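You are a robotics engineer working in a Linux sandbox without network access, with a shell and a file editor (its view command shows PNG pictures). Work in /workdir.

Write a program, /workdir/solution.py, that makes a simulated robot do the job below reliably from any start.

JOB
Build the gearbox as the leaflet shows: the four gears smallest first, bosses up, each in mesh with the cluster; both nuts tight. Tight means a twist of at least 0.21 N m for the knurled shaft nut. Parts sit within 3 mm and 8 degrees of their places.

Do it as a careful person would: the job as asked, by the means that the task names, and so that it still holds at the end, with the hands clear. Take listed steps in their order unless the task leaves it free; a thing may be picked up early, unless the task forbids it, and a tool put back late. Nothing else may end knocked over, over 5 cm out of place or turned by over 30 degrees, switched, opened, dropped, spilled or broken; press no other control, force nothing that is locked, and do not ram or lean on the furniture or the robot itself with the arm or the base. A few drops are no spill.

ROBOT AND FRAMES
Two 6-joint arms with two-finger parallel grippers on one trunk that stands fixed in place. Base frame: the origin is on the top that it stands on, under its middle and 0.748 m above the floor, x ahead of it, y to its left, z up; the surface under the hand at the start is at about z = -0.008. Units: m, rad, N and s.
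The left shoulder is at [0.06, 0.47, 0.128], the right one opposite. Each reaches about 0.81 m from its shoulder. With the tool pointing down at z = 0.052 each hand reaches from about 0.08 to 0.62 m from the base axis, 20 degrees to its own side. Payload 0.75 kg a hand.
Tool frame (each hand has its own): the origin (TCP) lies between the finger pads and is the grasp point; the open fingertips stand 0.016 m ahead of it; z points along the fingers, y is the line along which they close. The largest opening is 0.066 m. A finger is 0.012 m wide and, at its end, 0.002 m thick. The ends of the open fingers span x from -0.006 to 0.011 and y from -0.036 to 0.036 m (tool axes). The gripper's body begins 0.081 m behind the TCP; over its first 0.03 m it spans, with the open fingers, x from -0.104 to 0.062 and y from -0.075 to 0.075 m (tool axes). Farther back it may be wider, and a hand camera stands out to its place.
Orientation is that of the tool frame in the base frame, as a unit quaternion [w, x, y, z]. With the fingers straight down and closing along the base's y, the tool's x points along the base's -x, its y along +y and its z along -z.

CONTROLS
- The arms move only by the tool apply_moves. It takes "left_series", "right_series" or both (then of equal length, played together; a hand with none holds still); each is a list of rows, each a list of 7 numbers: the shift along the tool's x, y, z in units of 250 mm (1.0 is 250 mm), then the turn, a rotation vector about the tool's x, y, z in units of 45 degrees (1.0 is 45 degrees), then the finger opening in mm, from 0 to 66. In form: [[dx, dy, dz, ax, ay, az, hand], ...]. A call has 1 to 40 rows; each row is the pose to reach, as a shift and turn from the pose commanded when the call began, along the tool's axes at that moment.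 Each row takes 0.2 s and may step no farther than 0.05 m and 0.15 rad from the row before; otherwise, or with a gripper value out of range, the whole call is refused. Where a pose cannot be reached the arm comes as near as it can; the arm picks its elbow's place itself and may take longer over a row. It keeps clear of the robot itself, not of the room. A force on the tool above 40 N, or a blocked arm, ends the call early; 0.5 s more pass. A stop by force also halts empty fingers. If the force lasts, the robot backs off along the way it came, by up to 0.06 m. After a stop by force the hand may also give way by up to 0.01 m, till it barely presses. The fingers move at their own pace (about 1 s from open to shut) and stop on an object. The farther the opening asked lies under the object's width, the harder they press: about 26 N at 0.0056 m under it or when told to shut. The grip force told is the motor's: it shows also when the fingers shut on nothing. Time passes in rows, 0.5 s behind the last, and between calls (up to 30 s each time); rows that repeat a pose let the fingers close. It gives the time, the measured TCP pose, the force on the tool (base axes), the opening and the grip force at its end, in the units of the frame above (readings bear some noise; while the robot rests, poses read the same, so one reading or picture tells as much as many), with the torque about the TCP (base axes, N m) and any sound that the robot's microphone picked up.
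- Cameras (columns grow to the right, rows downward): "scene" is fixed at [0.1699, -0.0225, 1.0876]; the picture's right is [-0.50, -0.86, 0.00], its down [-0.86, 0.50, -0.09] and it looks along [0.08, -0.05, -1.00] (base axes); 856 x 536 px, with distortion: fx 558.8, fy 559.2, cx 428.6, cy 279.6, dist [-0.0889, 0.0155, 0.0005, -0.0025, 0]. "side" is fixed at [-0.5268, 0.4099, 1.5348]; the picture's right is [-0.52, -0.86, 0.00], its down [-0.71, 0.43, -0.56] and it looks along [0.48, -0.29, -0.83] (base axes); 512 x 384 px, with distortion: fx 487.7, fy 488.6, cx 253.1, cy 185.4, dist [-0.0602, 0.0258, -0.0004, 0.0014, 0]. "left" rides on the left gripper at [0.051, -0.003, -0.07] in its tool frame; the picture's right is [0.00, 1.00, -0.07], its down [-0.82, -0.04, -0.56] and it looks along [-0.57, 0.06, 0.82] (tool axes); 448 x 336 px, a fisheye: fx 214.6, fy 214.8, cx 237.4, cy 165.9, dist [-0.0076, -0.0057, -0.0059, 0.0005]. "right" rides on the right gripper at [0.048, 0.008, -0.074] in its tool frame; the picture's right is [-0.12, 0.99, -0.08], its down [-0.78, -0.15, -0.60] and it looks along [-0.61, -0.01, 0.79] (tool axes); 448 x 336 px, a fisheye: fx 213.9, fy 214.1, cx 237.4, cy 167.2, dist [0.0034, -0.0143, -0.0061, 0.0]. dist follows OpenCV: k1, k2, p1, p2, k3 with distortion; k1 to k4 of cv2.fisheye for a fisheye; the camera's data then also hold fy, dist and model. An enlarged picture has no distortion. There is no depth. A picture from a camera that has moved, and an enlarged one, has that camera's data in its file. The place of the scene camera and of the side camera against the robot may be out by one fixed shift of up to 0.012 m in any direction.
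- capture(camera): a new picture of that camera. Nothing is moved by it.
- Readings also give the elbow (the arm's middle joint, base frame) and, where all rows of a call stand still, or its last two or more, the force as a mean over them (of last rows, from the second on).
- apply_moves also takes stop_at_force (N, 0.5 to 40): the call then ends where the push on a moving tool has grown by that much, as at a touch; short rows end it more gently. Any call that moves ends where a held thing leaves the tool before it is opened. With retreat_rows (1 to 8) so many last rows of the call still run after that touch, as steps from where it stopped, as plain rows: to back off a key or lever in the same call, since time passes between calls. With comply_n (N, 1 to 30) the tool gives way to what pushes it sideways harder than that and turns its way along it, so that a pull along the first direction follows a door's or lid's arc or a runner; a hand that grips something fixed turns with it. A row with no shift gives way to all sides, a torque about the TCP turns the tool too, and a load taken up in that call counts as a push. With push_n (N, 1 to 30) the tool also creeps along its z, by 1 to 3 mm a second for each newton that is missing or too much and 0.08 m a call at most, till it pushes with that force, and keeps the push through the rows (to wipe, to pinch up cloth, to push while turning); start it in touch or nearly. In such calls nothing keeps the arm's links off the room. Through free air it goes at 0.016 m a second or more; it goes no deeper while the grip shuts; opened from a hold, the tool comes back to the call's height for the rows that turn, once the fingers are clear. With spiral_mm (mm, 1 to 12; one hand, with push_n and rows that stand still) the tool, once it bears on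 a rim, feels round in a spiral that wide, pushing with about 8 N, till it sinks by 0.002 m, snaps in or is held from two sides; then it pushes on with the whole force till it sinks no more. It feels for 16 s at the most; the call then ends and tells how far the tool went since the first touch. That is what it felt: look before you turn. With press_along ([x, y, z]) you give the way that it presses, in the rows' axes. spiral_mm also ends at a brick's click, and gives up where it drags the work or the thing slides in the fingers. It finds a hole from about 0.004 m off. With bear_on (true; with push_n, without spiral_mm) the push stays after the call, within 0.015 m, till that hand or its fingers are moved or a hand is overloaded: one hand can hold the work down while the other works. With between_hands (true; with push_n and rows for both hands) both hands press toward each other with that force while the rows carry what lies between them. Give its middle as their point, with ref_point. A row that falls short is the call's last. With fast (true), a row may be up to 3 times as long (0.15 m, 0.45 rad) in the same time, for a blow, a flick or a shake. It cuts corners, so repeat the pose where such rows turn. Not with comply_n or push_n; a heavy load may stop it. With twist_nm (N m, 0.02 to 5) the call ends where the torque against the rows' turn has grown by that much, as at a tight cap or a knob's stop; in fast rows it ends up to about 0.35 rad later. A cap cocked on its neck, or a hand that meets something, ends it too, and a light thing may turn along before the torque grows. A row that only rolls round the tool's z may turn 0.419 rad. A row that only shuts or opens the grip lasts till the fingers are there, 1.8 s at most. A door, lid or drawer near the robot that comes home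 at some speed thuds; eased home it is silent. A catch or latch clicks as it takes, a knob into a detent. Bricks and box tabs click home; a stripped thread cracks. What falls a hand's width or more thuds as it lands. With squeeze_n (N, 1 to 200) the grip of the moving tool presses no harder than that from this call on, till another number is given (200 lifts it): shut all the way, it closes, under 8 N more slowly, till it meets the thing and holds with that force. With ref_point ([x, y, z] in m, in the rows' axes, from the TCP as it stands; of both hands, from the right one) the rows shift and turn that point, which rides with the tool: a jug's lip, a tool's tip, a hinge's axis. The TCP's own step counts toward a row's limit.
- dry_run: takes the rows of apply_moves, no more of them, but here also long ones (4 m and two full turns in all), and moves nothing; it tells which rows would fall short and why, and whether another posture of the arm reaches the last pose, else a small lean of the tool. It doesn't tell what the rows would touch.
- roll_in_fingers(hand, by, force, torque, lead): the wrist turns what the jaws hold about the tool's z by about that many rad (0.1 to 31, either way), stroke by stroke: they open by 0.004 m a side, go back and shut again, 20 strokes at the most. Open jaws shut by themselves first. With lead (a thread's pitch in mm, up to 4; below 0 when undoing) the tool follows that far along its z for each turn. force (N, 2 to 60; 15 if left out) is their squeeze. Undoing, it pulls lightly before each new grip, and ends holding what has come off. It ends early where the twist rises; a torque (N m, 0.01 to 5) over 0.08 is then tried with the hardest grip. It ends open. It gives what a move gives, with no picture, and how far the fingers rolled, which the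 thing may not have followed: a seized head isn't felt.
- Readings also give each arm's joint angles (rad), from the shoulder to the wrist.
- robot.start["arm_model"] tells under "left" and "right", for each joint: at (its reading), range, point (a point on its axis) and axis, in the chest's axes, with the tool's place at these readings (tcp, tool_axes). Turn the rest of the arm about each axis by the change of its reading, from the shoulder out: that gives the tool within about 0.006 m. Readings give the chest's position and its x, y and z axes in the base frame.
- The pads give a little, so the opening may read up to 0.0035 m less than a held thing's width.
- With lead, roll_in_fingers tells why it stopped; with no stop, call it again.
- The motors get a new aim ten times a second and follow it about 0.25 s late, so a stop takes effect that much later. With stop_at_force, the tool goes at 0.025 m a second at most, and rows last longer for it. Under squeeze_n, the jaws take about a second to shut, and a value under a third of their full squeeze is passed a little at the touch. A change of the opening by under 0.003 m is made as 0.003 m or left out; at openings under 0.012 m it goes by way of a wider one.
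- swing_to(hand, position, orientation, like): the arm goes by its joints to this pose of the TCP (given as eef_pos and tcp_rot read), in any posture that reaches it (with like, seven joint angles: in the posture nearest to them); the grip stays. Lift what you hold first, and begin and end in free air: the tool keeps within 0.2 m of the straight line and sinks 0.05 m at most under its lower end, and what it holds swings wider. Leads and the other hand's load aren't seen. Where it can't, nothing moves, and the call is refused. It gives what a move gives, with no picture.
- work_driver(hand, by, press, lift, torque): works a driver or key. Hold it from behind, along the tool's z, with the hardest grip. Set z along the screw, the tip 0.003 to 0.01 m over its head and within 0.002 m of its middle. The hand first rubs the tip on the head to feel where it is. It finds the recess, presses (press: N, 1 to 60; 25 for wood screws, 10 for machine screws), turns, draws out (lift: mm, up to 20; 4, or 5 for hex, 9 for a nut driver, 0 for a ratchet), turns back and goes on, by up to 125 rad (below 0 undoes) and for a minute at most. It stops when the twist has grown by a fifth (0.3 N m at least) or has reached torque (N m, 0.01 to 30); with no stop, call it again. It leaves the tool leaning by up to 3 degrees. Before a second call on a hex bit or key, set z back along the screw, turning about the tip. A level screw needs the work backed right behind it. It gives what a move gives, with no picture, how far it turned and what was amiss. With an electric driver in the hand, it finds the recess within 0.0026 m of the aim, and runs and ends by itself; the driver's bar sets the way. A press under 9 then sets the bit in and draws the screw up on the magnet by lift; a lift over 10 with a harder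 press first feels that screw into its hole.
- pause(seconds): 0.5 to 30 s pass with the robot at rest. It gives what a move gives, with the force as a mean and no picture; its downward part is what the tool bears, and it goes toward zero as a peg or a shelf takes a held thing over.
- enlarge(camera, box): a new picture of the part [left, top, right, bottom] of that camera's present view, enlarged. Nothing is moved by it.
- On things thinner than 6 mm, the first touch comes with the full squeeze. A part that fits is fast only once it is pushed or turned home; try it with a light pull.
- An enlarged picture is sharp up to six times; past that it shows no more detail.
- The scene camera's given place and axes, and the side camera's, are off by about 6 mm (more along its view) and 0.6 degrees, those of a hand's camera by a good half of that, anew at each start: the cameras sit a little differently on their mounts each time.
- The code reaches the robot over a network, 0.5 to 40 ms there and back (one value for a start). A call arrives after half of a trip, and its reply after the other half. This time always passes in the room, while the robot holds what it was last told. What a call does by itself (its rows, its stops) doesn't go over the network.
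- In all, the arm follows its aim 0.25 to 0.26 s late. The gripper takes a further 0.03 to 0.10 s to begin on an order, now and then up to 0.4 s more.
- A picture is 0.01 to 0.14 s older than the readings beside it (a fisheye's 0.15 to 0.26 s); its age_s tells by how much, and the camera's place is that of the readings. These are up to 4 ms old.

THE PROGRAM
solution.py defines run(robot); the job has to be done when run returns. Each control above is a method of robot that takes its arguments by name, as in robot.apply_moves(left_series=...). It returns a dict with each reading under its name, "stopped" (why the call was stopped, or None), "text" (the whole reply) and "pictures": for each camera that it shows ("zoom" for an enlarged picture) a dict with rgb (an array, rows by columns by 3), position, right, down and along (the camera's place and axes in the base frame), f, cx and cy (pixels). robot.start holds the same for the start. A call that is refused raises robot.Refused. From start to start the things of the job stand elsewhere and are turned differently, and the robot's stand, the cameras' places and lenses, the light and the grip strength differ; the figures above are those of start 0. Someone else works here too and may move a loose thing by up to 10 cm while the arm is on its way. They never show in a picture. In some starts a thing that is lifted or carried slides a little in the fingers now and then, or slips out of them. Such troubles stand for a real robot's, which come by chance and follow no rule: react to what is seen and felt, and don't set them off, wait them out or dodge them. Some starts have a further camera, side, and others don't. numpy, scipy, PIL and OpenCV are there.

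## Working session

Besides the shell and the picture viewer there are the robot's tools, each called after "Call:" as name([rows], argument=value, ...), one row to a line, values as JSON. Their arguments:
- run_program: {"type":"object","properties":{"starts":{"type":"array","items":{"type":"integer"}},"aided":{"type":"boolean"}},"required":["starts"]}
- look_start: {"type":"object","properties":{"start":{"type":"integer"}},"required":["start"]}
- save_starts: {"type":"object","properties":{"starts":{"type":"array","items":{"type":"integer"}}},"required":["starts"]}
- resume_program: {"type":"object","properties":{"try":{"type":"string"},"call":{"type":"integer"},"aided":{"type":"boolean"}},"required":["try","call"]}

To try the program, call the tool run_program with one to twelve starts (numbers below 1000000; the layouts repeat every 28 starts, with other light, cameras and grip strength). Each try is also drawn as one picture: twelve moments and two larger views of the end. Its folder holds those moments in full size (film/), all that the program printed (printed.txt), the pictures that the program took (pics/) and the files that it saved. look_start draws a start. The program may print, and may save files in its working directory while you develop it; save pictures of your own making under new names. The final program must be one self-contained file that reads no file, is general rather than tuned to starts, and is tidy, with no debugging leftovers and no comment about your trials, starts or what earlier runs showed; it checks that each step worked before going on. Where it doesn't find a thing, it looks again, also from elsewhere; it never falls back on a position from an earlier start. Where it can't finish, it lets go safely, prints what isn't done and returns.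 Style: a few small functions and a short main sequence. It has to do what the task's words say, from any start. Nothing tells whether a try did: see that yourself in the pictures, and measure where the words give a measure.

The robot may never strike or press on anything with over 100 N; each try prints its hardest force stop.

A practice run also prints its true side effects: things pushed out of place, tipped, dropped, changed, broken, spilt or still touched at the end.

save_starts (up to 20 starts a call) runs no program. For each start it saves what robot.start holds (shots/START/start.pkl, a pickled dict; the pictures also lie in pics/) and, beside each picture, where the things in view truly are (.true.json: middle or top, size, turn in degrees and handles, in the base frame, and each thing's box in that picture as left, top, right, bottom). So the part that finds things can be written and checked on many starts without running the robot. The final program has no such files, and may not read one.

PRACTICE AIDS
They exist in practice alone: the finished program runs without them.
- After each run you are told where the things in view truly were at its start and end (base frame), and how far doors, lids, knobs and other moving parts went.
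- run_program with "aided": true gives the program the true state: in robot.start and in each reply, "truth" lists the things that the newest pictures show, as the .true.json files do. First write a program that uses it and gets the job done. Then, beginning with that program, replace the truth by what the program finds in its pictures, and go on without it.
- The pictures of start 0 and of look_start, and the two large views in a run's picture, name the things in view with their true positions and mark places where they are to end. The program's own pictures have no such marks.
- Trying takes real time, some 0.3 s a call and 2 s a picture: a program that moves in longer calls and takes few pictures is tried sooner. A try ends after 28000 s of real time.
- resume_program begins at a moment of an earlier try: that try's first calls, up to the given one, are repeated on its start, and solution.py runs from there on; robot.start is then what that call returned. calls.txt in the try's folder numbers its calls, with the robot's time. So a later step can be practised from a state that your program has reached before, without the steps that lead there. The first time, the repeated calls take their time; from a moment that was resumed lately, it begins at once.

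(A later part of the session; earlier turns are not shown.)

```bash
cd /workdir/dev; grep -v -E "descend|rivals|at grip" ../runs/032_start46/log.txt | cut -c1-200 | head -120
```

```text
[ 11] ===== gear cluster
[ 14]   inspect 0.78 [ 0.1 -0.5] 
[ 24]    .. apply_moves {'stopped': 'stopped in row 8 (left hand): the held thing left the tool; the commanded pose is now the measured one'}
[ 24] SETBACK stopped in row 8 (left hand): the held thing left the tool; the commanded pose is now the measured one
[ 37]   newcomer 0.43 [141.  229.   -3.9]
[ 46]   fallen 0.18 0 [139.2 233.6  -3.9] ['', '', '']
[ 46]   newcomer 0.02 [168.  313.   -3.9]
[ 46]   newcomer 0.02 [ 69.  280.   -3.9]
[ 46]   candidate 0.69 [138.  231.   -3.9]
[ 55]   examine 0.57 [138.4 231.   -1.7] [0.1 0.3] ['', '', '']
[ 58]   inspect 0.79 [ 0.2 -0.5] 
[ 58] ===== spacer collar
[ 80]   inspect 0.63 [-1.  -0.4] 
[ 83]    .. apply_moves {'the left wrist leant on something, up to 5 N': ''}
[ 84]    .. apply_moves {'the left wrist leant on something, up to 5 N': ''}
[ 85]    .. apply_moves {'the left wrist leant on something, up to 7 N': ''}
[ 86]    .. apply_moves {'the left wrist leant on something, up to 9 N': ''}
[ 87]    .. apply_moves {'the left wrist leant on something, up to 9 N': ''}
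[ 96] TRUTH [([0.091, 0.165, 0.007], 90)]
[105]   newcomer 0.65 [ 93.  169.   -3.9]
[115]   fallen 0.39 90 [ 92.9 163.4  -3.9] ['', '', '']
[115] upright 93 left [ 20. 276. -55.]
[118]   inspect 0.55 [-1.   0.1] 
[132] TRUTH [([0.215, 0.225, 0.001], 180)]
[141]   newcomer 0.53 [216.  223.   -3.9]
[150]   fallen 0.72 0 [216.6 225.1  -3.9] ['', '', '']
[150]   candidate 0.81 [216.  225.   -3.9]
[159]   examine 0.81 [216.7 225.2  -2.7] [-0.   0.7] ['', '', '']
[162]   inspect 0.78 [-1.1 -1.2] 
[162] ===== first nut
[165]   inspect 0.71 [-1.4 -1.3] 
[165]   hub 0.02 0.04
[180] TRUTH [([0.171, 0.084, 0.007], 90), ([0.168, -0.175, 0.002], 0)]
[189]   newcomer 0.58 [171.   82.   -3.9]
[198]   fallen 0.48 90 [173.4  83.5  -3.9] ['', '', '']
[198] upright 12 left [ 30. 316. -65.]
[201]   inspect 0.55 [-1.6  0.2] 
[213] TRUTH [([0.091, 0.162, 0.002], 0), ([0.168, -0.175, 0.002], 0)]
[222]   newcomer 0.47 [ 93.  166.   -3.9]
[232]   fallen 0.67 15 [ 93.6 160.4  -3.9] ['', '', '']
[232]   candidate 0.84 [ 92.  162.   -3.9]
[241]   examine 0.78 [ 92.6 161.9  -0.1] [-1.7 -1.2] ['', '', '']
[244]   inspect 0.62 [-0.8  0.5] 
[244]   hub 0.04 0.05
[244] ===== second nut
[249]   inspect 0.76 [-0.4  0.9] 
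[249]   hub 0.02 0.05
[258]    .. apply_moves {'right hand out of reach, approached as far as the arm can': "row 1 (row 1: the arm can't take that pose from this posture; short by 0.0 m and 0.052 rad)"}
[263] TRUTH [([0.091, 0.162, 0.002], 0), ([0.183, -0.214, 0.002], 0)]
[272]   newcomer 0.53 [ 183.  -212.    -3.9]
[281]   fallen 0.72 0 [ 183.1 -213.6   -3.9] ['', '', '']
[281]   candidate 0.81 [ 184.  -214.    -3.9]
[290]   examine 0.78 [ 183.3 -213.9   -2.7] [-1.7  2.3] ['', '', '']
[290] upright 0 right [ 0.  64.3  0. ]
[293]   inspect 0.70 [-0.   0.5] 
[293]   hub 0.03 0.08
[305] TRUTH [([0.091, 0.162, 0.002], 0), ([0.216, -0.273, 0.002], 0)]
[314]   newcomer 0.66 [ 219.  -272.    -3.9]
[323]   fallen 0.70 0 [ 216.5 -272.6   -3.9] ['', '', '']
[323]   candidate 0.77 [ 217.  -273.    -3.9]
[332]   examine 0.77 [ 216.5 -273.1   -2.7] [0.2 2.1] ['', '', '']
[335]   inspect 0.68 [0.3 0.8] 
[335]   hub 0.02 0.02
```

```bash
cd /workdir/dev && ls && cat build.sh && wc -l p*.py
```

```text
L
base_2.pkl
base_28.pkl
build.sh
e1.py
e2.py
e3.py
ed.py
exp1.py
exp2.py
exp3.py
exp4.py
exp5.py
exp6.py
exp7.py
exp8.py
exp9.py
h1.py
h2.py
kin0.py
lib.py
meas.py
meas2.py
meas3.py
mkplate.py
mont.py
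o1.txt
o2.txt
old
p1_base.py
p2_arm.py
p3_sight.py
p4_plan.py
p5_job.py
pl
pm.py
pm2.py
pm3.py
pm4.py
pm5.py
pv.py
q1.py
q10.py
q11.py
q12.pkl
q12.py
q13.py
q14.py
q15.py
q16.py
q17.py
q18.py
q19.py
q2.py
q20.py
q21.py
q22.py
q3.py
q4.py
q5.py
q6.py
q7.py
q8.py
q9.py
rec.py
reg0.py
reg_0.pkl
reg_2.pkl
reg_5.pkl
resume.py
seqs.pkl
t1.py
t10.py
t11.py
t12.py
t13.py
t14.py
t15.py
t16.py
t2.py
t3.py
t4.py
t5.py
t6.py
t7.py
t8.py
t9.py
undef.py
util.py
v1
v2
v3
v9.py
views_2.pkl
views_28.pkl
x1.py
#!/bin/bash
# build.sh [final]
cd /workdir/dev
if [ "$1" = final ]; then cat p1_base.py p2_arm.py p3_sight.py p4_plan.py p5_job.py | grep -v '#D$' > ../solution.py
else cat p1_base.py p2_arm.py p3_sight.py p4_plan.py p5_job.py $1 rec.py > ../solution.py; fi
python -m py_compile ../solution.py && wc -l ../solution.py
  253 p1_base.py
  343 p2_arm.py
  245 p3_sight.py
  312 p4_plan.py
  490 p5_job.py
   21 pm.py
   29 pm2.py
   30 pm3.py
    5 pm4.py
    7 pm5.py
   14 pv.py
 1749 total
```

```bash
cd /workdir/dev && cat p1_base.py p2_arm.py
```

```text
"""Builds the gearbox of the leaflet with two soft arms.

The scene camera maps the bench. Each hand camera finds its own place against the wood grain of that map, which
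calibrates the arms, and measures every part before it is gripped, in the fingers, and after it is let go.
Poses are 4 x 4 matrices in the base frame; lengths are in metres unless a table says millimetres.
"""
from contextlib import suppress
from copy import copy
from dataclasses import dataclass, replace
from itertools import product

import cv2
import numpy as np
from numpy.linalg import inv, norm
from scipy.spatial.transform import Rotation

MM, DEG = 0.001, np.pi / 180
UP = np.array([0.0, 0.0, 1.0])


class Setback(Exception):
    """A step did not work."""


# ---------------------------------------------------------------- geometry

def frame(position=(0, 0, 0), turn=(0, 0, 0)):
    pose = np.eye(4)
    pose[:3, :3] = cv2.Rodrigues(np.array(turn, float))[0]
    pose[:3, 3] = position
    return pose


def twist(vector):
    return frame(vector[:3], vector[3:6])


def untwist(pose):
    return np.r_[pose[:3, 3], Rotation.from_matrix(pose[:3, :3]).as_rotvec()]


def from_axes(position, axes):
    return frame(position, Rotation.from_matrix(np.transpose(axes)).as_rotvec())


def apply(pose, points):
    return np.asarray(points) @ pose[:3, :3].T + pose[:3, 3]


def raised(pose, height):
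    return frame(UP * height) @ pose


def gap(start, goal):
    """Shift and turn from one pose to another, in base axes."""
    return np.r_[goal[:3, 3] - start[:3, 3], untwist(goal @ inv(start))[3:]]


def heading(vector):
    return np.arctan2(vector[1], vector[0])


def level_way(angle):
    return np.array([np.cos(angle), np.sin(angle), 0])


def wrap(angle, period=2 * np.pi):
    return (angle + period / 2) % period - period / 2


def slopes(function, x, step=1e-6):
    """Value and numerical Jacobian."""
    value = function(x)
    return value, np.stack([(function(x + step * unit) - value) / step for unit in np.eye(len(x))], -1)


def robust_fit(errors, spread, scales, x=None):
    """Minimises errors(x), rows of errors in sigmas, ignoring far-out rows; x is expected within spread of zero."""
    x = np.zeros(len(spread)) if x is None else x
    prior = np.asarray(spread) ** -2.0
    for scale in scales:
        error, jacobian = slopes(errors, x)
        weight = 1 / (1 + (error ** 2).sum(1) / scale ** 2)
        rows = (jacobian * weight[:, None, None]).reshape(-1, len(x))
        information = rows.T @ rows + np.diag(prior)
        x = x - np.linalg.solve(information, rows.T @ (error * weight[:, None]).ravel() + prior * x)
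    return x


# ---------------------------------------------------------------- cameras and the map of the bench

def sample(image, pixels):
    pixels = np.clip(pixels, -1e4, 1e4).astype(np.float32)
    return cv2.remap(image, pixels[..., 0], pixels[..., 1], cv2.INTER_LINEAR, borderMode=cv2.BORDER_REPLICATE)


def blur(image, sigma):
    return cv2.GaussianBlur(image, (0, 0), sigma)


def level_grid(low, high, z, pitch):
    x, y = np.meshgrid(np.arange(low[0], high[0], pitch), np.arange(low[1], high[1], pitch), indexing='ij')
    return np.stack([x, y, np.full_like(x, z)], -1)


class View:
    """A picture with its camera: a fisheye's, or an enlarged one, which has no distortion."""

    def __init__(self, picture):
        self.colour = picture['rgb'].astype(np.float32)
        self.focal = np.array([picture['f'], picture.get('fy', picture['f'])])
        self.centre = np.array([picture['cx'], picture['cy']])
        self.lens = np.r_[picture['dist'][::-1], 1] if picture.get('model') == 'fisheye' else None
        self.pose = from_axes(picture['position'], [picture[axis] for axis in ('right', 'down', 'along')])

    @property
    def size(self):
        return np.array(self.colour.shape[1::-1])

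    def project(self, points):
        local = apply(inv(self.pose), points)
        flat = local[..., :2] / np.maximum(local[..., 2:], 1e-6)
        if self.lens is not None:
            tangent = norm(flat, axis=-1, keepdims=True) + 1e-12
            angle = np.arctan(tangent)
            flat = flat / tangent * angle * np.polyval(self.lens, angle ** 2)
        return flat * self.focal + self.centre

    def margin(self, pixels):
        return np.minimum(pixels, self.size - 1 - pixels).min(-1)

    def flatten(self, grid):
        """Logarithmic colours at a grid of points, and which of the points are in the picture."""
        pixels = self.project(grid)
        colour = sample(self.colour, pixels)
        return np.log(colour + 12), (self.margin(pixels) > 0) & colour.any(-1)


def stitch(tiles):
    """One view out of three by three enlargements."""
    whole, total = copy(tiles[4]), 0
    whole.centre = whole.centre + whole.size
    for tile in tiles:
        zoom = whole.focal / tile.focal
        weight = np.minimum(tile.margin(np.indices(tile.size).T), 40).astype(np.float32)[..., None]
        placing = np.c_[np.diag(zoom), whole.centre - zoom * tile.centre]
        total = total + cv2.warpAffine(np.dstack([tile.colour * weight, weight]), placing, 3 * whole.size)
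    whole.colour = total[..., :3] / np.maximum(total[..., 3:], 1e-6)
    return whole


def grain(grey):
    return np.tanh((blur(grey, 1) - blur(grey, 4)) / 0.05)


def meet_level(origin, rays, z):
    return origin + rays * ((z - origin[2]) / rays[..., 2])[..., None]


@dataclass
class Matches:
    """Patches of the bench: rays in a hand camera, places on the map, and weights across and along the grain."""
    rays: np.ndarray
    places: np.ndarray
    weights: np.ndarray

    def errors(self, camera, remap=lambda places: places):
        places = remap(self.places)
        seen = meet_level(camera[:3, 3], self.rays @ camera[:3, :3].T, places[:, 2])
        return np.einsum('nij,nj->ni', self.weights, (seen - places)[:, :2])

    def agreeing(self, camera):
        good = norm(self.errors(camera), axis=1) < 3
        return Matches(self.rays[good], self.places[good], self.weights[good])


def match_patch(area, patch):
    """Shift of a patch from the middle of an area, in cells, and its weight; None without a clear match."""
    score = cv2.matchTemplate(area, patch, cv2.TM_CCOEFF_NORMED).astype(float)
    i, j = np.unravel_index(score.argmax(), score.shape)
    if score[i, j] < 0.6 or min(i, j) == 0 or max(i, j) == len(score) - 1:
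        return None
    s = score[i - 1:i + 2, j - 1:j + 2]
    skew = (s[0, 2] + s[2, 0] - s[0, 0] - s[2, 2]) / 4
    bend, axes = np.linalg.eigh([[2 * s[1, 1] - s[0, 1] - s[2, 1], skew], [skew, 2 * s[1, 1] - s[1, 0] - s[1, 2]]])
    bend = np.maximum(bend, 1e-4)
    fine = axes @ np.clip(axes.T @ [s[2, 1] - s[0, 1], s[1, 2] - s[1, 0]] / (2 * bend), -1, 1)
    sigma = np.sqrt((1.01 - s[1, 1]) / (30 * bend) + 0.2 ** 2)
    return fine + [i, j] - len(score) // 2, axes.T / sigma[:, None]


class Bench:
    """The bench top as the scene camera shows it, on a map with cells of a millimetre."""
    LOW, HIGH, PATCH = (-0.12, -0.8), (0.72, 0.7), 22

    def __init__(self, robot):
        self.robot, self.z, self.correction = robot, 0.0, np.eye(4)

    def photograph(self):
        size = np.array(self.robot.start['pictures']['scene']['rgb'].shape[1::-1])
        corners = [size * 5 // 16 * step for step in product(range(3), repeat=2)]
        boxes = [np.r_[corner, corner + size * 3 // 8].tolist() for corner in corners]
        self.view = stitch([View(self.robot.enlarge(camera='scene', box=box)['pictures']['zoom']) for box in boxes])
        self.draw(self.correction)

    def draw(self, correction):
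        self.view.pose = self.view.pose @ correction
        self.grid = level_grid(self.LOW, self.HIGH, self.z, MM)
        self.colour, self.seen = self.view.flatten(self.grid)
        grey = self.colour.mean(2)
        self.grain = {cell: grain(blur(grey, 0.5 * cell)[::cell, ::cell]) for cell in (1, 2, 3)}

    def correct(self, correction, z):
        self.correction, self.z = self.correction @ correction, z
        self.draw(correction)

    def remapped(self, places, correction, z):
        """Where places of the map would lie with a corrected scene camera and bench height."""
        better = self.view.pose @ correction
        return meet_level(better[:3, 3], apply(inv(self.view.pose), places) @ better[:3, :3].T, z)

    def match(self, view, cell, reach):
        n, eye = self.PATCH, view.pose[:3, 3]
        span = 1.8 * (eye[2] - self.z)
        first = np.maximum((eye[:2] - span - self.LOW) / (cell * MM), 0).astype(int)
        window = tuple(slice(i, i + int(2 * span / (cell * MM))) for i in first)
        grid, area = self.grid[::cell, ::cell][window], np.pad(self.grain[cell][window], reach)
        colour, seen = view.flatten(grid)
        picture, usable = grain(colour.mean(2)), seen & self.seen[::cell, ::cell][window]
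        found = []
        for i, j in product(*(range(0, size - n, n * 2 // 3) for size in usable.shape)):
            if usable[i:i + n, j:j + n].all():
                hit = match_patch(area[i:i + n + 2 * reach, j:j + n + 2 * reach], picture[i:i + n, j:j + n])
                if hit:
                    middle = (grid[i, j] + grid[i + n - 1, j + n - 1]) / 2
                    found.append((middle, middle + np.r_[hit[0] * cell * MM, 0], hit[1] / (cell * MM)))
        if len(found) < 5:
            return None
        middles, places, weights = map(np.array, zip(*found))
        return Matches(apply(inv(view.pose), middles), places, weights)

    def locate(self, view, rounds):
        """Corrects a hand view's pose against the map. Returns the agreeing patches, or None if too few agree."""
        guess, spread = view.pose, np.r_[[0.3 * MM] * 3, [0.1 * DEG] * 3] * np.prod(rounds[0])
        for cell, reach in rounds:
            matches = self.match(view, cell, reach)
            if not matches:
                return None
            change = robust_fit(lambda x: matches.errors(guess @ twist(x)), spread,
                                (4 * reach, 2 * reach, reach, 3, 2, 2), untwist(inv(guess) @ view.pose))
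            view.pose = guess @ twist(change)
        good = matches.agreeing(view.pose)
        return good if len(good.rays) > max(25, 0.55 * len(matches.rays)) else None


# ---------------------------------------------------------------- the arms

FINGERTIP = 16 * MM
WIDE_OPEN = 66 * MM
WRIST = 0.2
TRAVEL_HEIGHT = 0.185
NEAR_FOOT, NEAR_TRUNK = 0.23, 0.15
TURNING_CIRCLE = 0.19


def pointing_down(position, yaw, tilt=0.0):
    """Tool pose with the camera behind the fingers as seen along yaw; the fingers lean forward by tilt."""
    return frame(position, UP * yaw) @ frame(turn=(0, np.pi - tilt, 0))


def yaw_of(tool):
    return heading(tool[:3, 1]) - np.pi / 2


def hand_points(opening):
    """Corners of the fingers, the rail, its bracket, the camera and the motor, in the tool frame."""
    fingers = [(x, side * (opening / MM / 2 + y), 16 - 97 * t) for t in np.linspace(0, 1, 7) for side in (-1, 1)
               for x in (-2 - 22 * t, 8 + 35 * t) for y in (0, 2 + 40 * t)]
    rail = product((-35, 0, 35), range(-80, 81, 20), [-81])
    bracket = product((-104, -80, -56), (-25, 0, 25), [-81])
    camera = product((35, 50, 65), (-18, 0, 18), [-60])
    motor = product((-35, 45), (-40, -20, 0, 20, 40), (-105, -130))
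    return np.array([*fingers, *rail, *bracket, *camera, *motor]) * MM


def to_trunk(points):
    """How near points come to the trunk, a pole that leans back above its foot."""
    x, y, z = points.T
    return np.hypot(x + 0.4 * np.maximum(0, z - 0.1), y).min() - 35 * MM


def off_the_trunk(pose):
    """The pose, moved ahead as far as the hand needs to pass the trunk."""
    while to_trunk(apply(pose, hand_points(WIDE_OPEN))) < 10 * MM:
        pose = frame((5 * MM, 0, 0)) @ pose
    return pose


class Arm:
    """One arm. Its poses are true ones: the readings, corrected by the calibration."""
    JOINTS = [0, 1, 3, 4, 5, 6]
    FRICTION = np.array([2.6, 4.5, 6.5, 2, 3, 2.3]) * 1e-3
    FRICTION_PER_LEVER, SAG_PER_LEVER = np.array([[0, 32, 0, 0, 0, 0], [0, 50, 16, 0, 0, 0]]) * 1e-3
    FLAWS = np.r_[[2 * DEG] * 6, [1 * DEG] * 6, [3 * MM] * 3, [0.4 * DEG] * 3]

    def __init__(self, robot, side, bench):
        self.robot, self.side, self.bench = robot, side, bench
        start, model = robot.start, robot.start['arm_model'][side]
        chest = from_axes(start['chest position'], start['chest axes'])
        self.points = apply(chest, model['point'])[self.JOINTS]
        axes = np.array(model['axis'])[self.JOINTS] @ chest[:3, :3].T
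        self.axes = axes / norm(axes, axis=1, keepdims=True)
        self.zero, self.limits = np.array(model['at'])[self.JOINTS], np.array(model['range'])[self.JOINTS]
        self.zero_tool = chest @ from_axes(model['tcp'], model['tool_axes'])
        self.shoulder, self.outward = self.points[1], np.sign(self.points[1, 1])
        self.length = norm(self.points[2] - self.shoulder) + norm(self.points[4] - self.points[2])
        self.flaws, self.slack = np.zeros(len(self.FLAWS)), np.zeros(6)
        self.opening, self.hanging, self.parked, self.other = WIDE_OPEN, 0.0, False, None
        self.note(start)
        self.camera = View(start['pictures'][side])
        self.bracket = inv(self.chain(self.joints)[0]) @ self.camera.pose

    def chain(self, joints):
        """Tool pose and Jacobian."""
        pose, points, axes = np.eye(4), [], []
        for point, axis, angle in zip(self.points, self.axes, joints - self.zero):
            points.append(apply(pose, point))
            axes.append(pose[:3, :3] @ axis)
            pose = pose @ frame(point, axis * angle) @ frame(-point)
        pose = pose @ self.zero_tool
        return pose, np.c_[np.cross(axes, pose[:3, 3] - points), axes].T

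    def bent(self, joints, flaws):
        """True joint angles: each is off by a constant and gives under the hand's weight."""
        return joints + flaws[:6] + flaws[6:12] * self.chain(joints)[1][2]

    def camera_at(self, joints, flaws):
        return self.chain(self.bent(joints, flaws))[0] @ self.bracket @ twist(flaws[12:])

    def solve(self, pose, joints):
        for _ in range(6):
            reached, jacobian = self.chain(joints)
            change = np.linalg.solve(jacobian.T @ jacobian + 1e-5 * np.eye(6), jacobian.T @ gap(reached, pose))
            joints = joints + change / max(1, norm(change) / 0.4)
        return joints

    @property
    def pose(self):
        return self.chain(self.bent(self.joints, self.flaws))[0]

    @property
    def rolled(self):
        """The last joint's angle about the tool's z."""
        return self.joints[5] * np.sign(self.axes[5] @ self.zero_tool[:3, 2])

    @property
    def holding(self):
        return self.opening == 0 and self.width > 4 * MM

    def note(self, reply):
        joints = np.array(reply[f'{self.side}_joint angles'])[self.JOINTS]
        pose, jacobian = self.chain(joints)
        self.joints = joints + np.linalg.pinv(jacobian[:3]) @ (reply[f'{self.side}_eef_pos'] - pose[:3, 3])
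        self.width = reply[f'{self.side}_gripper_width']

    def series(self, rows):
        """Shifts and turns from the commanded pose, at the present opening, as the robot takes them."""
        units = [0.25] * 3 + [np.pi / 4] * 3
        return {f'{self.side}_series': [[*(row / units).tolist(), float(self.opening / MM)] for row in rows]}

    def play(self, rows, **options):
        """Returns why the robot stopped or fell short, if it did."""
        reply = self.robot.apply_moves(**self.series(rows), **options)
        self.note(reply)
        if reply['stopped']:
            self.slack = np.divide(*self.sag_and_friction(self.joints))
        if "the robot's body" in reply['text']:
            away = -15 * MM * self.to_own_body(self.pose) @ self.pose[:3, :3]
            self.note(self.robot.apply_moves(**self.series([np.r_[away, 0, 0, 0]] * 2)))
        return reply['stopped'] or ('a pose is out of reach' if 'out of reach' in reply['text'] else '')

    def sag_and_friction(self, joints):
        lever = -self.chain(joints)[1][2]
        return self.SAG_PER_LEVER * lever, self.FRICTION + self.FRICTION_PER_LEVER * abs(lever)

    def commands(self, path):
        """For the present pose and each true pose of a path: the pose to command, the joint readings and the slack.

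        slack is how far each joint's command leads it, in units of what friction holds back; only a touch takes it past 1.
        """
        joints, slack = self.bent(self.joints, self.flaws), self.slack
        offset, steps = self.joints - joints, []
        for pose in [None] + path:
            if pose is not None:
                before, joints = joints, self.solve(pose, joints)
                slack = np.clip(np.clip(slack, -1, 1) + (joints - before) / 0.0025, -1, 1)
            sag, friction = self.sag_and_friction(joints)
            steps.append((self.chain(joints + offset + friction * slack - sag)[0], joints + offset, slack))
        return map(list, zip(*steps))

    def follow(self, path, touching=False):
        poses, joints, slacks = self.commands(path)
        poses, self.parked = through(poses + poses[-1:], 0.048, 0.14), False
        for first in range(0, len(poses) - 1, 40):
            stopped = self.play([untwist(inv(poses[first]) @ pose) for pose in poses[first + 1:first + 41]])
            if stopped and touching and 'left the tool' not in stopped:
                return
            if stopped:
                raise Setback(stopped)
        missed = (joints[-1] - self.joints) / self.sag_and_friction(self.joints)[1]
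        stuck = abs(self.joints - joints[0]) < 0.003
        self.slack = slacks[-1] + missed if touching else np.clip(slacks[-1] + missed * stuck, -1, 1)

    def move(self, *goals, stride=0.015, touching=False):
        self.follow(through([self.pose, *goals], stride)[1:], touching)

    def descend(self, goal, tolerance, point=(0, 0, FINGERTIP)):
        """Comes down to a pose, anew until a point that rides with the tool is about as near to its goal as asked."""
        for attempt in range(8):
            if attempt:
                self.move(raised(goal, 8 * MM))
            self.move(goal, stride=0.01)
            miss = apply(goal, point) - apply(self.pose, point)
            log('   descend', attempt, miss * 1e3)  #D
            if miss[2] < -6 * MM:
                break
            if max(norm(miss[:2]) / tolerance, abs(miss[2]) / (2.5 * MM)) < max(1, attempt / 3):
                return
        raise Setback('the hand does not get there')

    def roll(self, angle, stride=0.4, **options):
        """Turns the last joint alone. Returns why it stopped."""
        angles = np.linspace(0, angle, int(abs(angle) / stride) + 2)[1:]
        return self.play(np.outer(angles, np.eye(6)[5]), **options)

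    def stretch(self, pose):
        return norm(apply(pose, (0, 0, -WRIST)) - self.shoulder) / self.length

    def wrist_bend(self, pose):
        way = apply(pose, (0, 0, -WRIST)) - self.shoulder
        slope = np.arcsin(way[2] / norm(way)) - np.arccos(min(1, self.stretch(pose)))
        return np.arccos((level_way(heading(way)) * np.cos(slope) + UP * np.sin(slope)) @ pose[:3, 2])

    def above(self, pose, height):
        """The pose raised; a hand that leans in towards the arm's own foot is drawn back along its fingers."""
        inward = (self.shoulder - pose[:3, 3]) * [1, 1, 0]
        leaning_in = norm(inward) < NEAR_FOOT and pose[:3, 2] @ inward > 0
        return frame(height * (pose[:3, 2] / pose[2, 2] if leaning_in else UP)) @ pose

    def lifted(self, pose):
        """The pose at a height that clears the work, drawn in or out as far as reach and the leaflet ask."""
        pose = self.above(pose, max(0, self.bench.z + TRAVEL_HEIGHT + self.hanging - pose[2, 3]))
        inward = (self.shoulder - pose[:3, 3]) * [1, 1, 0]
        while norm(inward) > TURNING_CIRCLE and (self.stretch(pose) > 0.96 or self.wrist_bend(pose) > 2.1
                                                 or pose[0, 3] > 0.44):
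            pose, inward = frame(inward * 0.01) @ pose, inward * 0.99
        return off_the_trunk(frame(inward * min(0, 1 - TURNING_CIRCLE / norm(inward))) @ pose)

    def route(self, goal):
        """Poses that lead up, across, in front of the shoulder and the trunk, and down to a pose in free air."""
        start, end = self.lifted(self.pose), self.lifted(goal)
        bearings = [heading(pose[:3, 3] - self.shoulder) for pose in (start, end)]
        yaws = [bearing + wrap(yaw_of(pose) - bearing) for pose, bearing in zip((start, end), bearings)]
        across = line(start, end, 0.04, spin=yaws[1] - yaws[0])
        for pose in across[:-1]:
            beside = pose[1, 3] - self.shoulder[1]
            if abs(beside) < TURNING_CIRCLE:
                pose[0, 3] = max(pose[0, 3], self.shoulder[0] + np.sqrt(TURNING_CIRCLE ** 2 - beside ** 2))
        return [*line(self.pose, start, 0.03), start, *map(off_the_trunk, across), end, *line(end, goal, 0.03)]

    def to_own_body(self, pose):
        """The level direction to the arm's own foot or to the trunk; zero where neither is near."""
        for post, near in ((self.shoulder, NEAR_FOOT), (0, NEAR_TRUNK)):
            way = (post - pose[:3, 3]) * [1, 1, 0]
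            if norm(way) < near:
                return way / norm(way)
        return np.zeros(3)

    def clears_itself(self, goal, margin):
        """Whether the hand gets to a pose, and by a margin farther, without meeting the robot's own body."""
        inward = self.to_own_body(goal)
        if not inward.any():
            return True
        (now, *poses), _, _ = self.commands(self.route(frame(margin * (inward - UP / 2)) @ goal))
        rows = [untwist(inv(now) @ poses[index]) for index in np.linspace(0, len(poses) - 1, 12).astype(int)]
        return 'fall short' not in self.robot.dry_run(**self.series(rows))['text']

    def travel(self, goal):
        self.other.park()
        self.follow(self.route(goal))

    def park(self):
        """Swings out of the other arm's way and out of the scene camera's view of the work."""
        if not self.parked:
            place = self.shoulder + [0.06, 0.27 * self.outward, 0.19]
            self.follow(self.route(pointing_down(place, 75 * DEG * self.outward)))
            self.parked = True

    def grip(self, opening, squeeze=200):
        self.opening = opening
        self.play(np.zeros((2, 6)), squeeze_n=squeeze)

    def view_of(self, picture):
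        view = View(picture)
        self.joints = self.solve(view.pose @ inv(self.bracket), self.joints)
        view.pose = self.camera_at(self.joints, self.flaws)
        return view

    def settle(self):
        self.note(self.robot.pause(seconds=0.6))

    def picture(self):
        self.settle()
        return self.view_of(self.robot.capture(camera=self.side)['pictures'][self.side])

    def close_up(self, place, radius):
        """An enlarged picture of what lies within a radius of a place."""
        self.settle()
        self.camera.pose = self.camera_at(self.joints, self.flaws)
        half = self.camera.focal * np.arctan(radius / norm(place - self.camera.pose[:3, 3]))
        middle = np.clip(self.camera.project(place), half, self.camera.size - half)
        box = np.clip([middle - half, middle + half], 0, self.camera.size).astype(int).ravel().tolist()
        return self.view_of(self.robot.enlarge(camera=self.side, box=box)['pictures']['zoom'])


def line(start, goal, stride, turn=0.11, spin=0.0):
    """Poses along a straight line; spin is a turn about the upright that is to be made that way round."""
    way = np.r_[gap(start, goal)[:3], gap(start, frame(turn=-UP * spin) @ goal)[3:]]
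    count = int(max(norm(way[:3]) / stride, (norm(way[3:]) + abs(spin)) / turn)) + 1
    upright = frame(-start[:3, 3]) @ start
    return [frame(start[:3, 3] + way[:3] * t, UP * spin * t) @ frame(turn=way[3:] * t) @ upright
            for t in np.arange(1, count + 1) / count]


def through(corners, stride, turn=0.11):
    return corners[:1] + [pose for start, goal in zip(corners, corners[1:]) for pose in line(start, goal, stride, turn)]


def nearest(arms, place):
    return min(arms, key=lambda arm: norm(arm.shoulder - place))


# ---------------------------------------------------------------- calibration

# x, distance from the middle line, z, turn from the arm's own bearing and tilt (degrees)
CALIBRATION_POSES = [(0.30, 0.30, 0.22, 0, 0), (0.34, 0.16, 0.21, -60, 0), (0.29, 0.05, 0.21, 0, 22),
                     (0.21, 0.15, 0.21, 70, 0), (0.22, 0.26, 0.19, 0, -18), (0.34, 0.28, 0.19, 75, 20),
                     (0.36, 0.38, 0.20, -70, 15)]
FIRST_FIX = ((3, 18), (3, 8), (2, 4), (1, 3), (1, 2))


def fit_flaws(bench, arms, sightings):
    """Fits the scene camera's pose, the bench's height and both arms' flaws to the hand cameras' sightings."""
    solvers = [np.linalg.pinv(slopes(lambda x: matches.errors(view.pose @ twist(x)).ravel(), np.zeros(6))[1])
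               for _, _, view, matches in sightings]
    noise = np.r_[[0.3 * MM] * 3, [0.07 * DEG] * 3]

    def errors(x):
        flaws = dict(zip(arms, np.split(x[7:], len(arms))))
        return np.array([solver @ matches.errors(arm.camera_at(joints, flaws[arm]),
                                                 lambda places: bench.remapped(places, twist(x), bench.z + x[6])).ravel()
                         for (arm, joints, _, matches), solver in zip(sightings, solvers)]) / noise

    spread = np.r_[[8 * MM] * 3, [0.7 * DEG] * 3, 8 * MM, np.tile(Arm.FLAWS, len(arms))]
    x = robust_fit(errors, spread, (1000, 100, 10, 4, 3))
    misfits = norm(errors(x), axis=1)
    for arm, flaws in zip(arms, np.split(x[7:], len(arms))):
        arm.flaws = flaws
    bench.correct(twist(x), bench.z + x[6])
    log('calibration', misfits, [len(s[3].rays) for s in sightings], bench.z)  #D
    return misfits


def calibrate(bench, arms):
    shots = []
    for arm in arms:
        for x, y, z, turn, tilt in CALIBRATION_POSES:
            place = np.array([x, y * arm.outward, z])
            arm.travel(pointing_down(place, heading(place - arm.shoulder) + turn * DEG * arm.outward, tilt * DEG))
            view = arm.picture()
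            shots.append((arm, arm.joints, view))
        arm.park()
    for rounds in (FIRST_FIX, FIRST_FIX[1:], FIRST_FIX[2:], FIRST_FIX[3:]):
        sightings = []
        for arm, joints, view in shots:
            view.pose = arm.camera_at(joints, arm.flaws)
            matches = bench.locate(view, rounds)
            if matches:
                sightings.append((arm, joints, view, matches))
        if len(sightings) < 3:
            raise Setback('the hand cameras do not recognise the bench')
        misfits = fit_flaws(bench, arms, sightings)
    bench.wood = np.concatenate([sighting[3].places for sighting in sightings])
    for arm in arms:
        if sum(sighting[0] is arm and misfit < 8 for sighting, misfit in zip(sightings, misfits)) < 4:
            raise Setback(f'the {arm.side} arm could not be calibrated')
```

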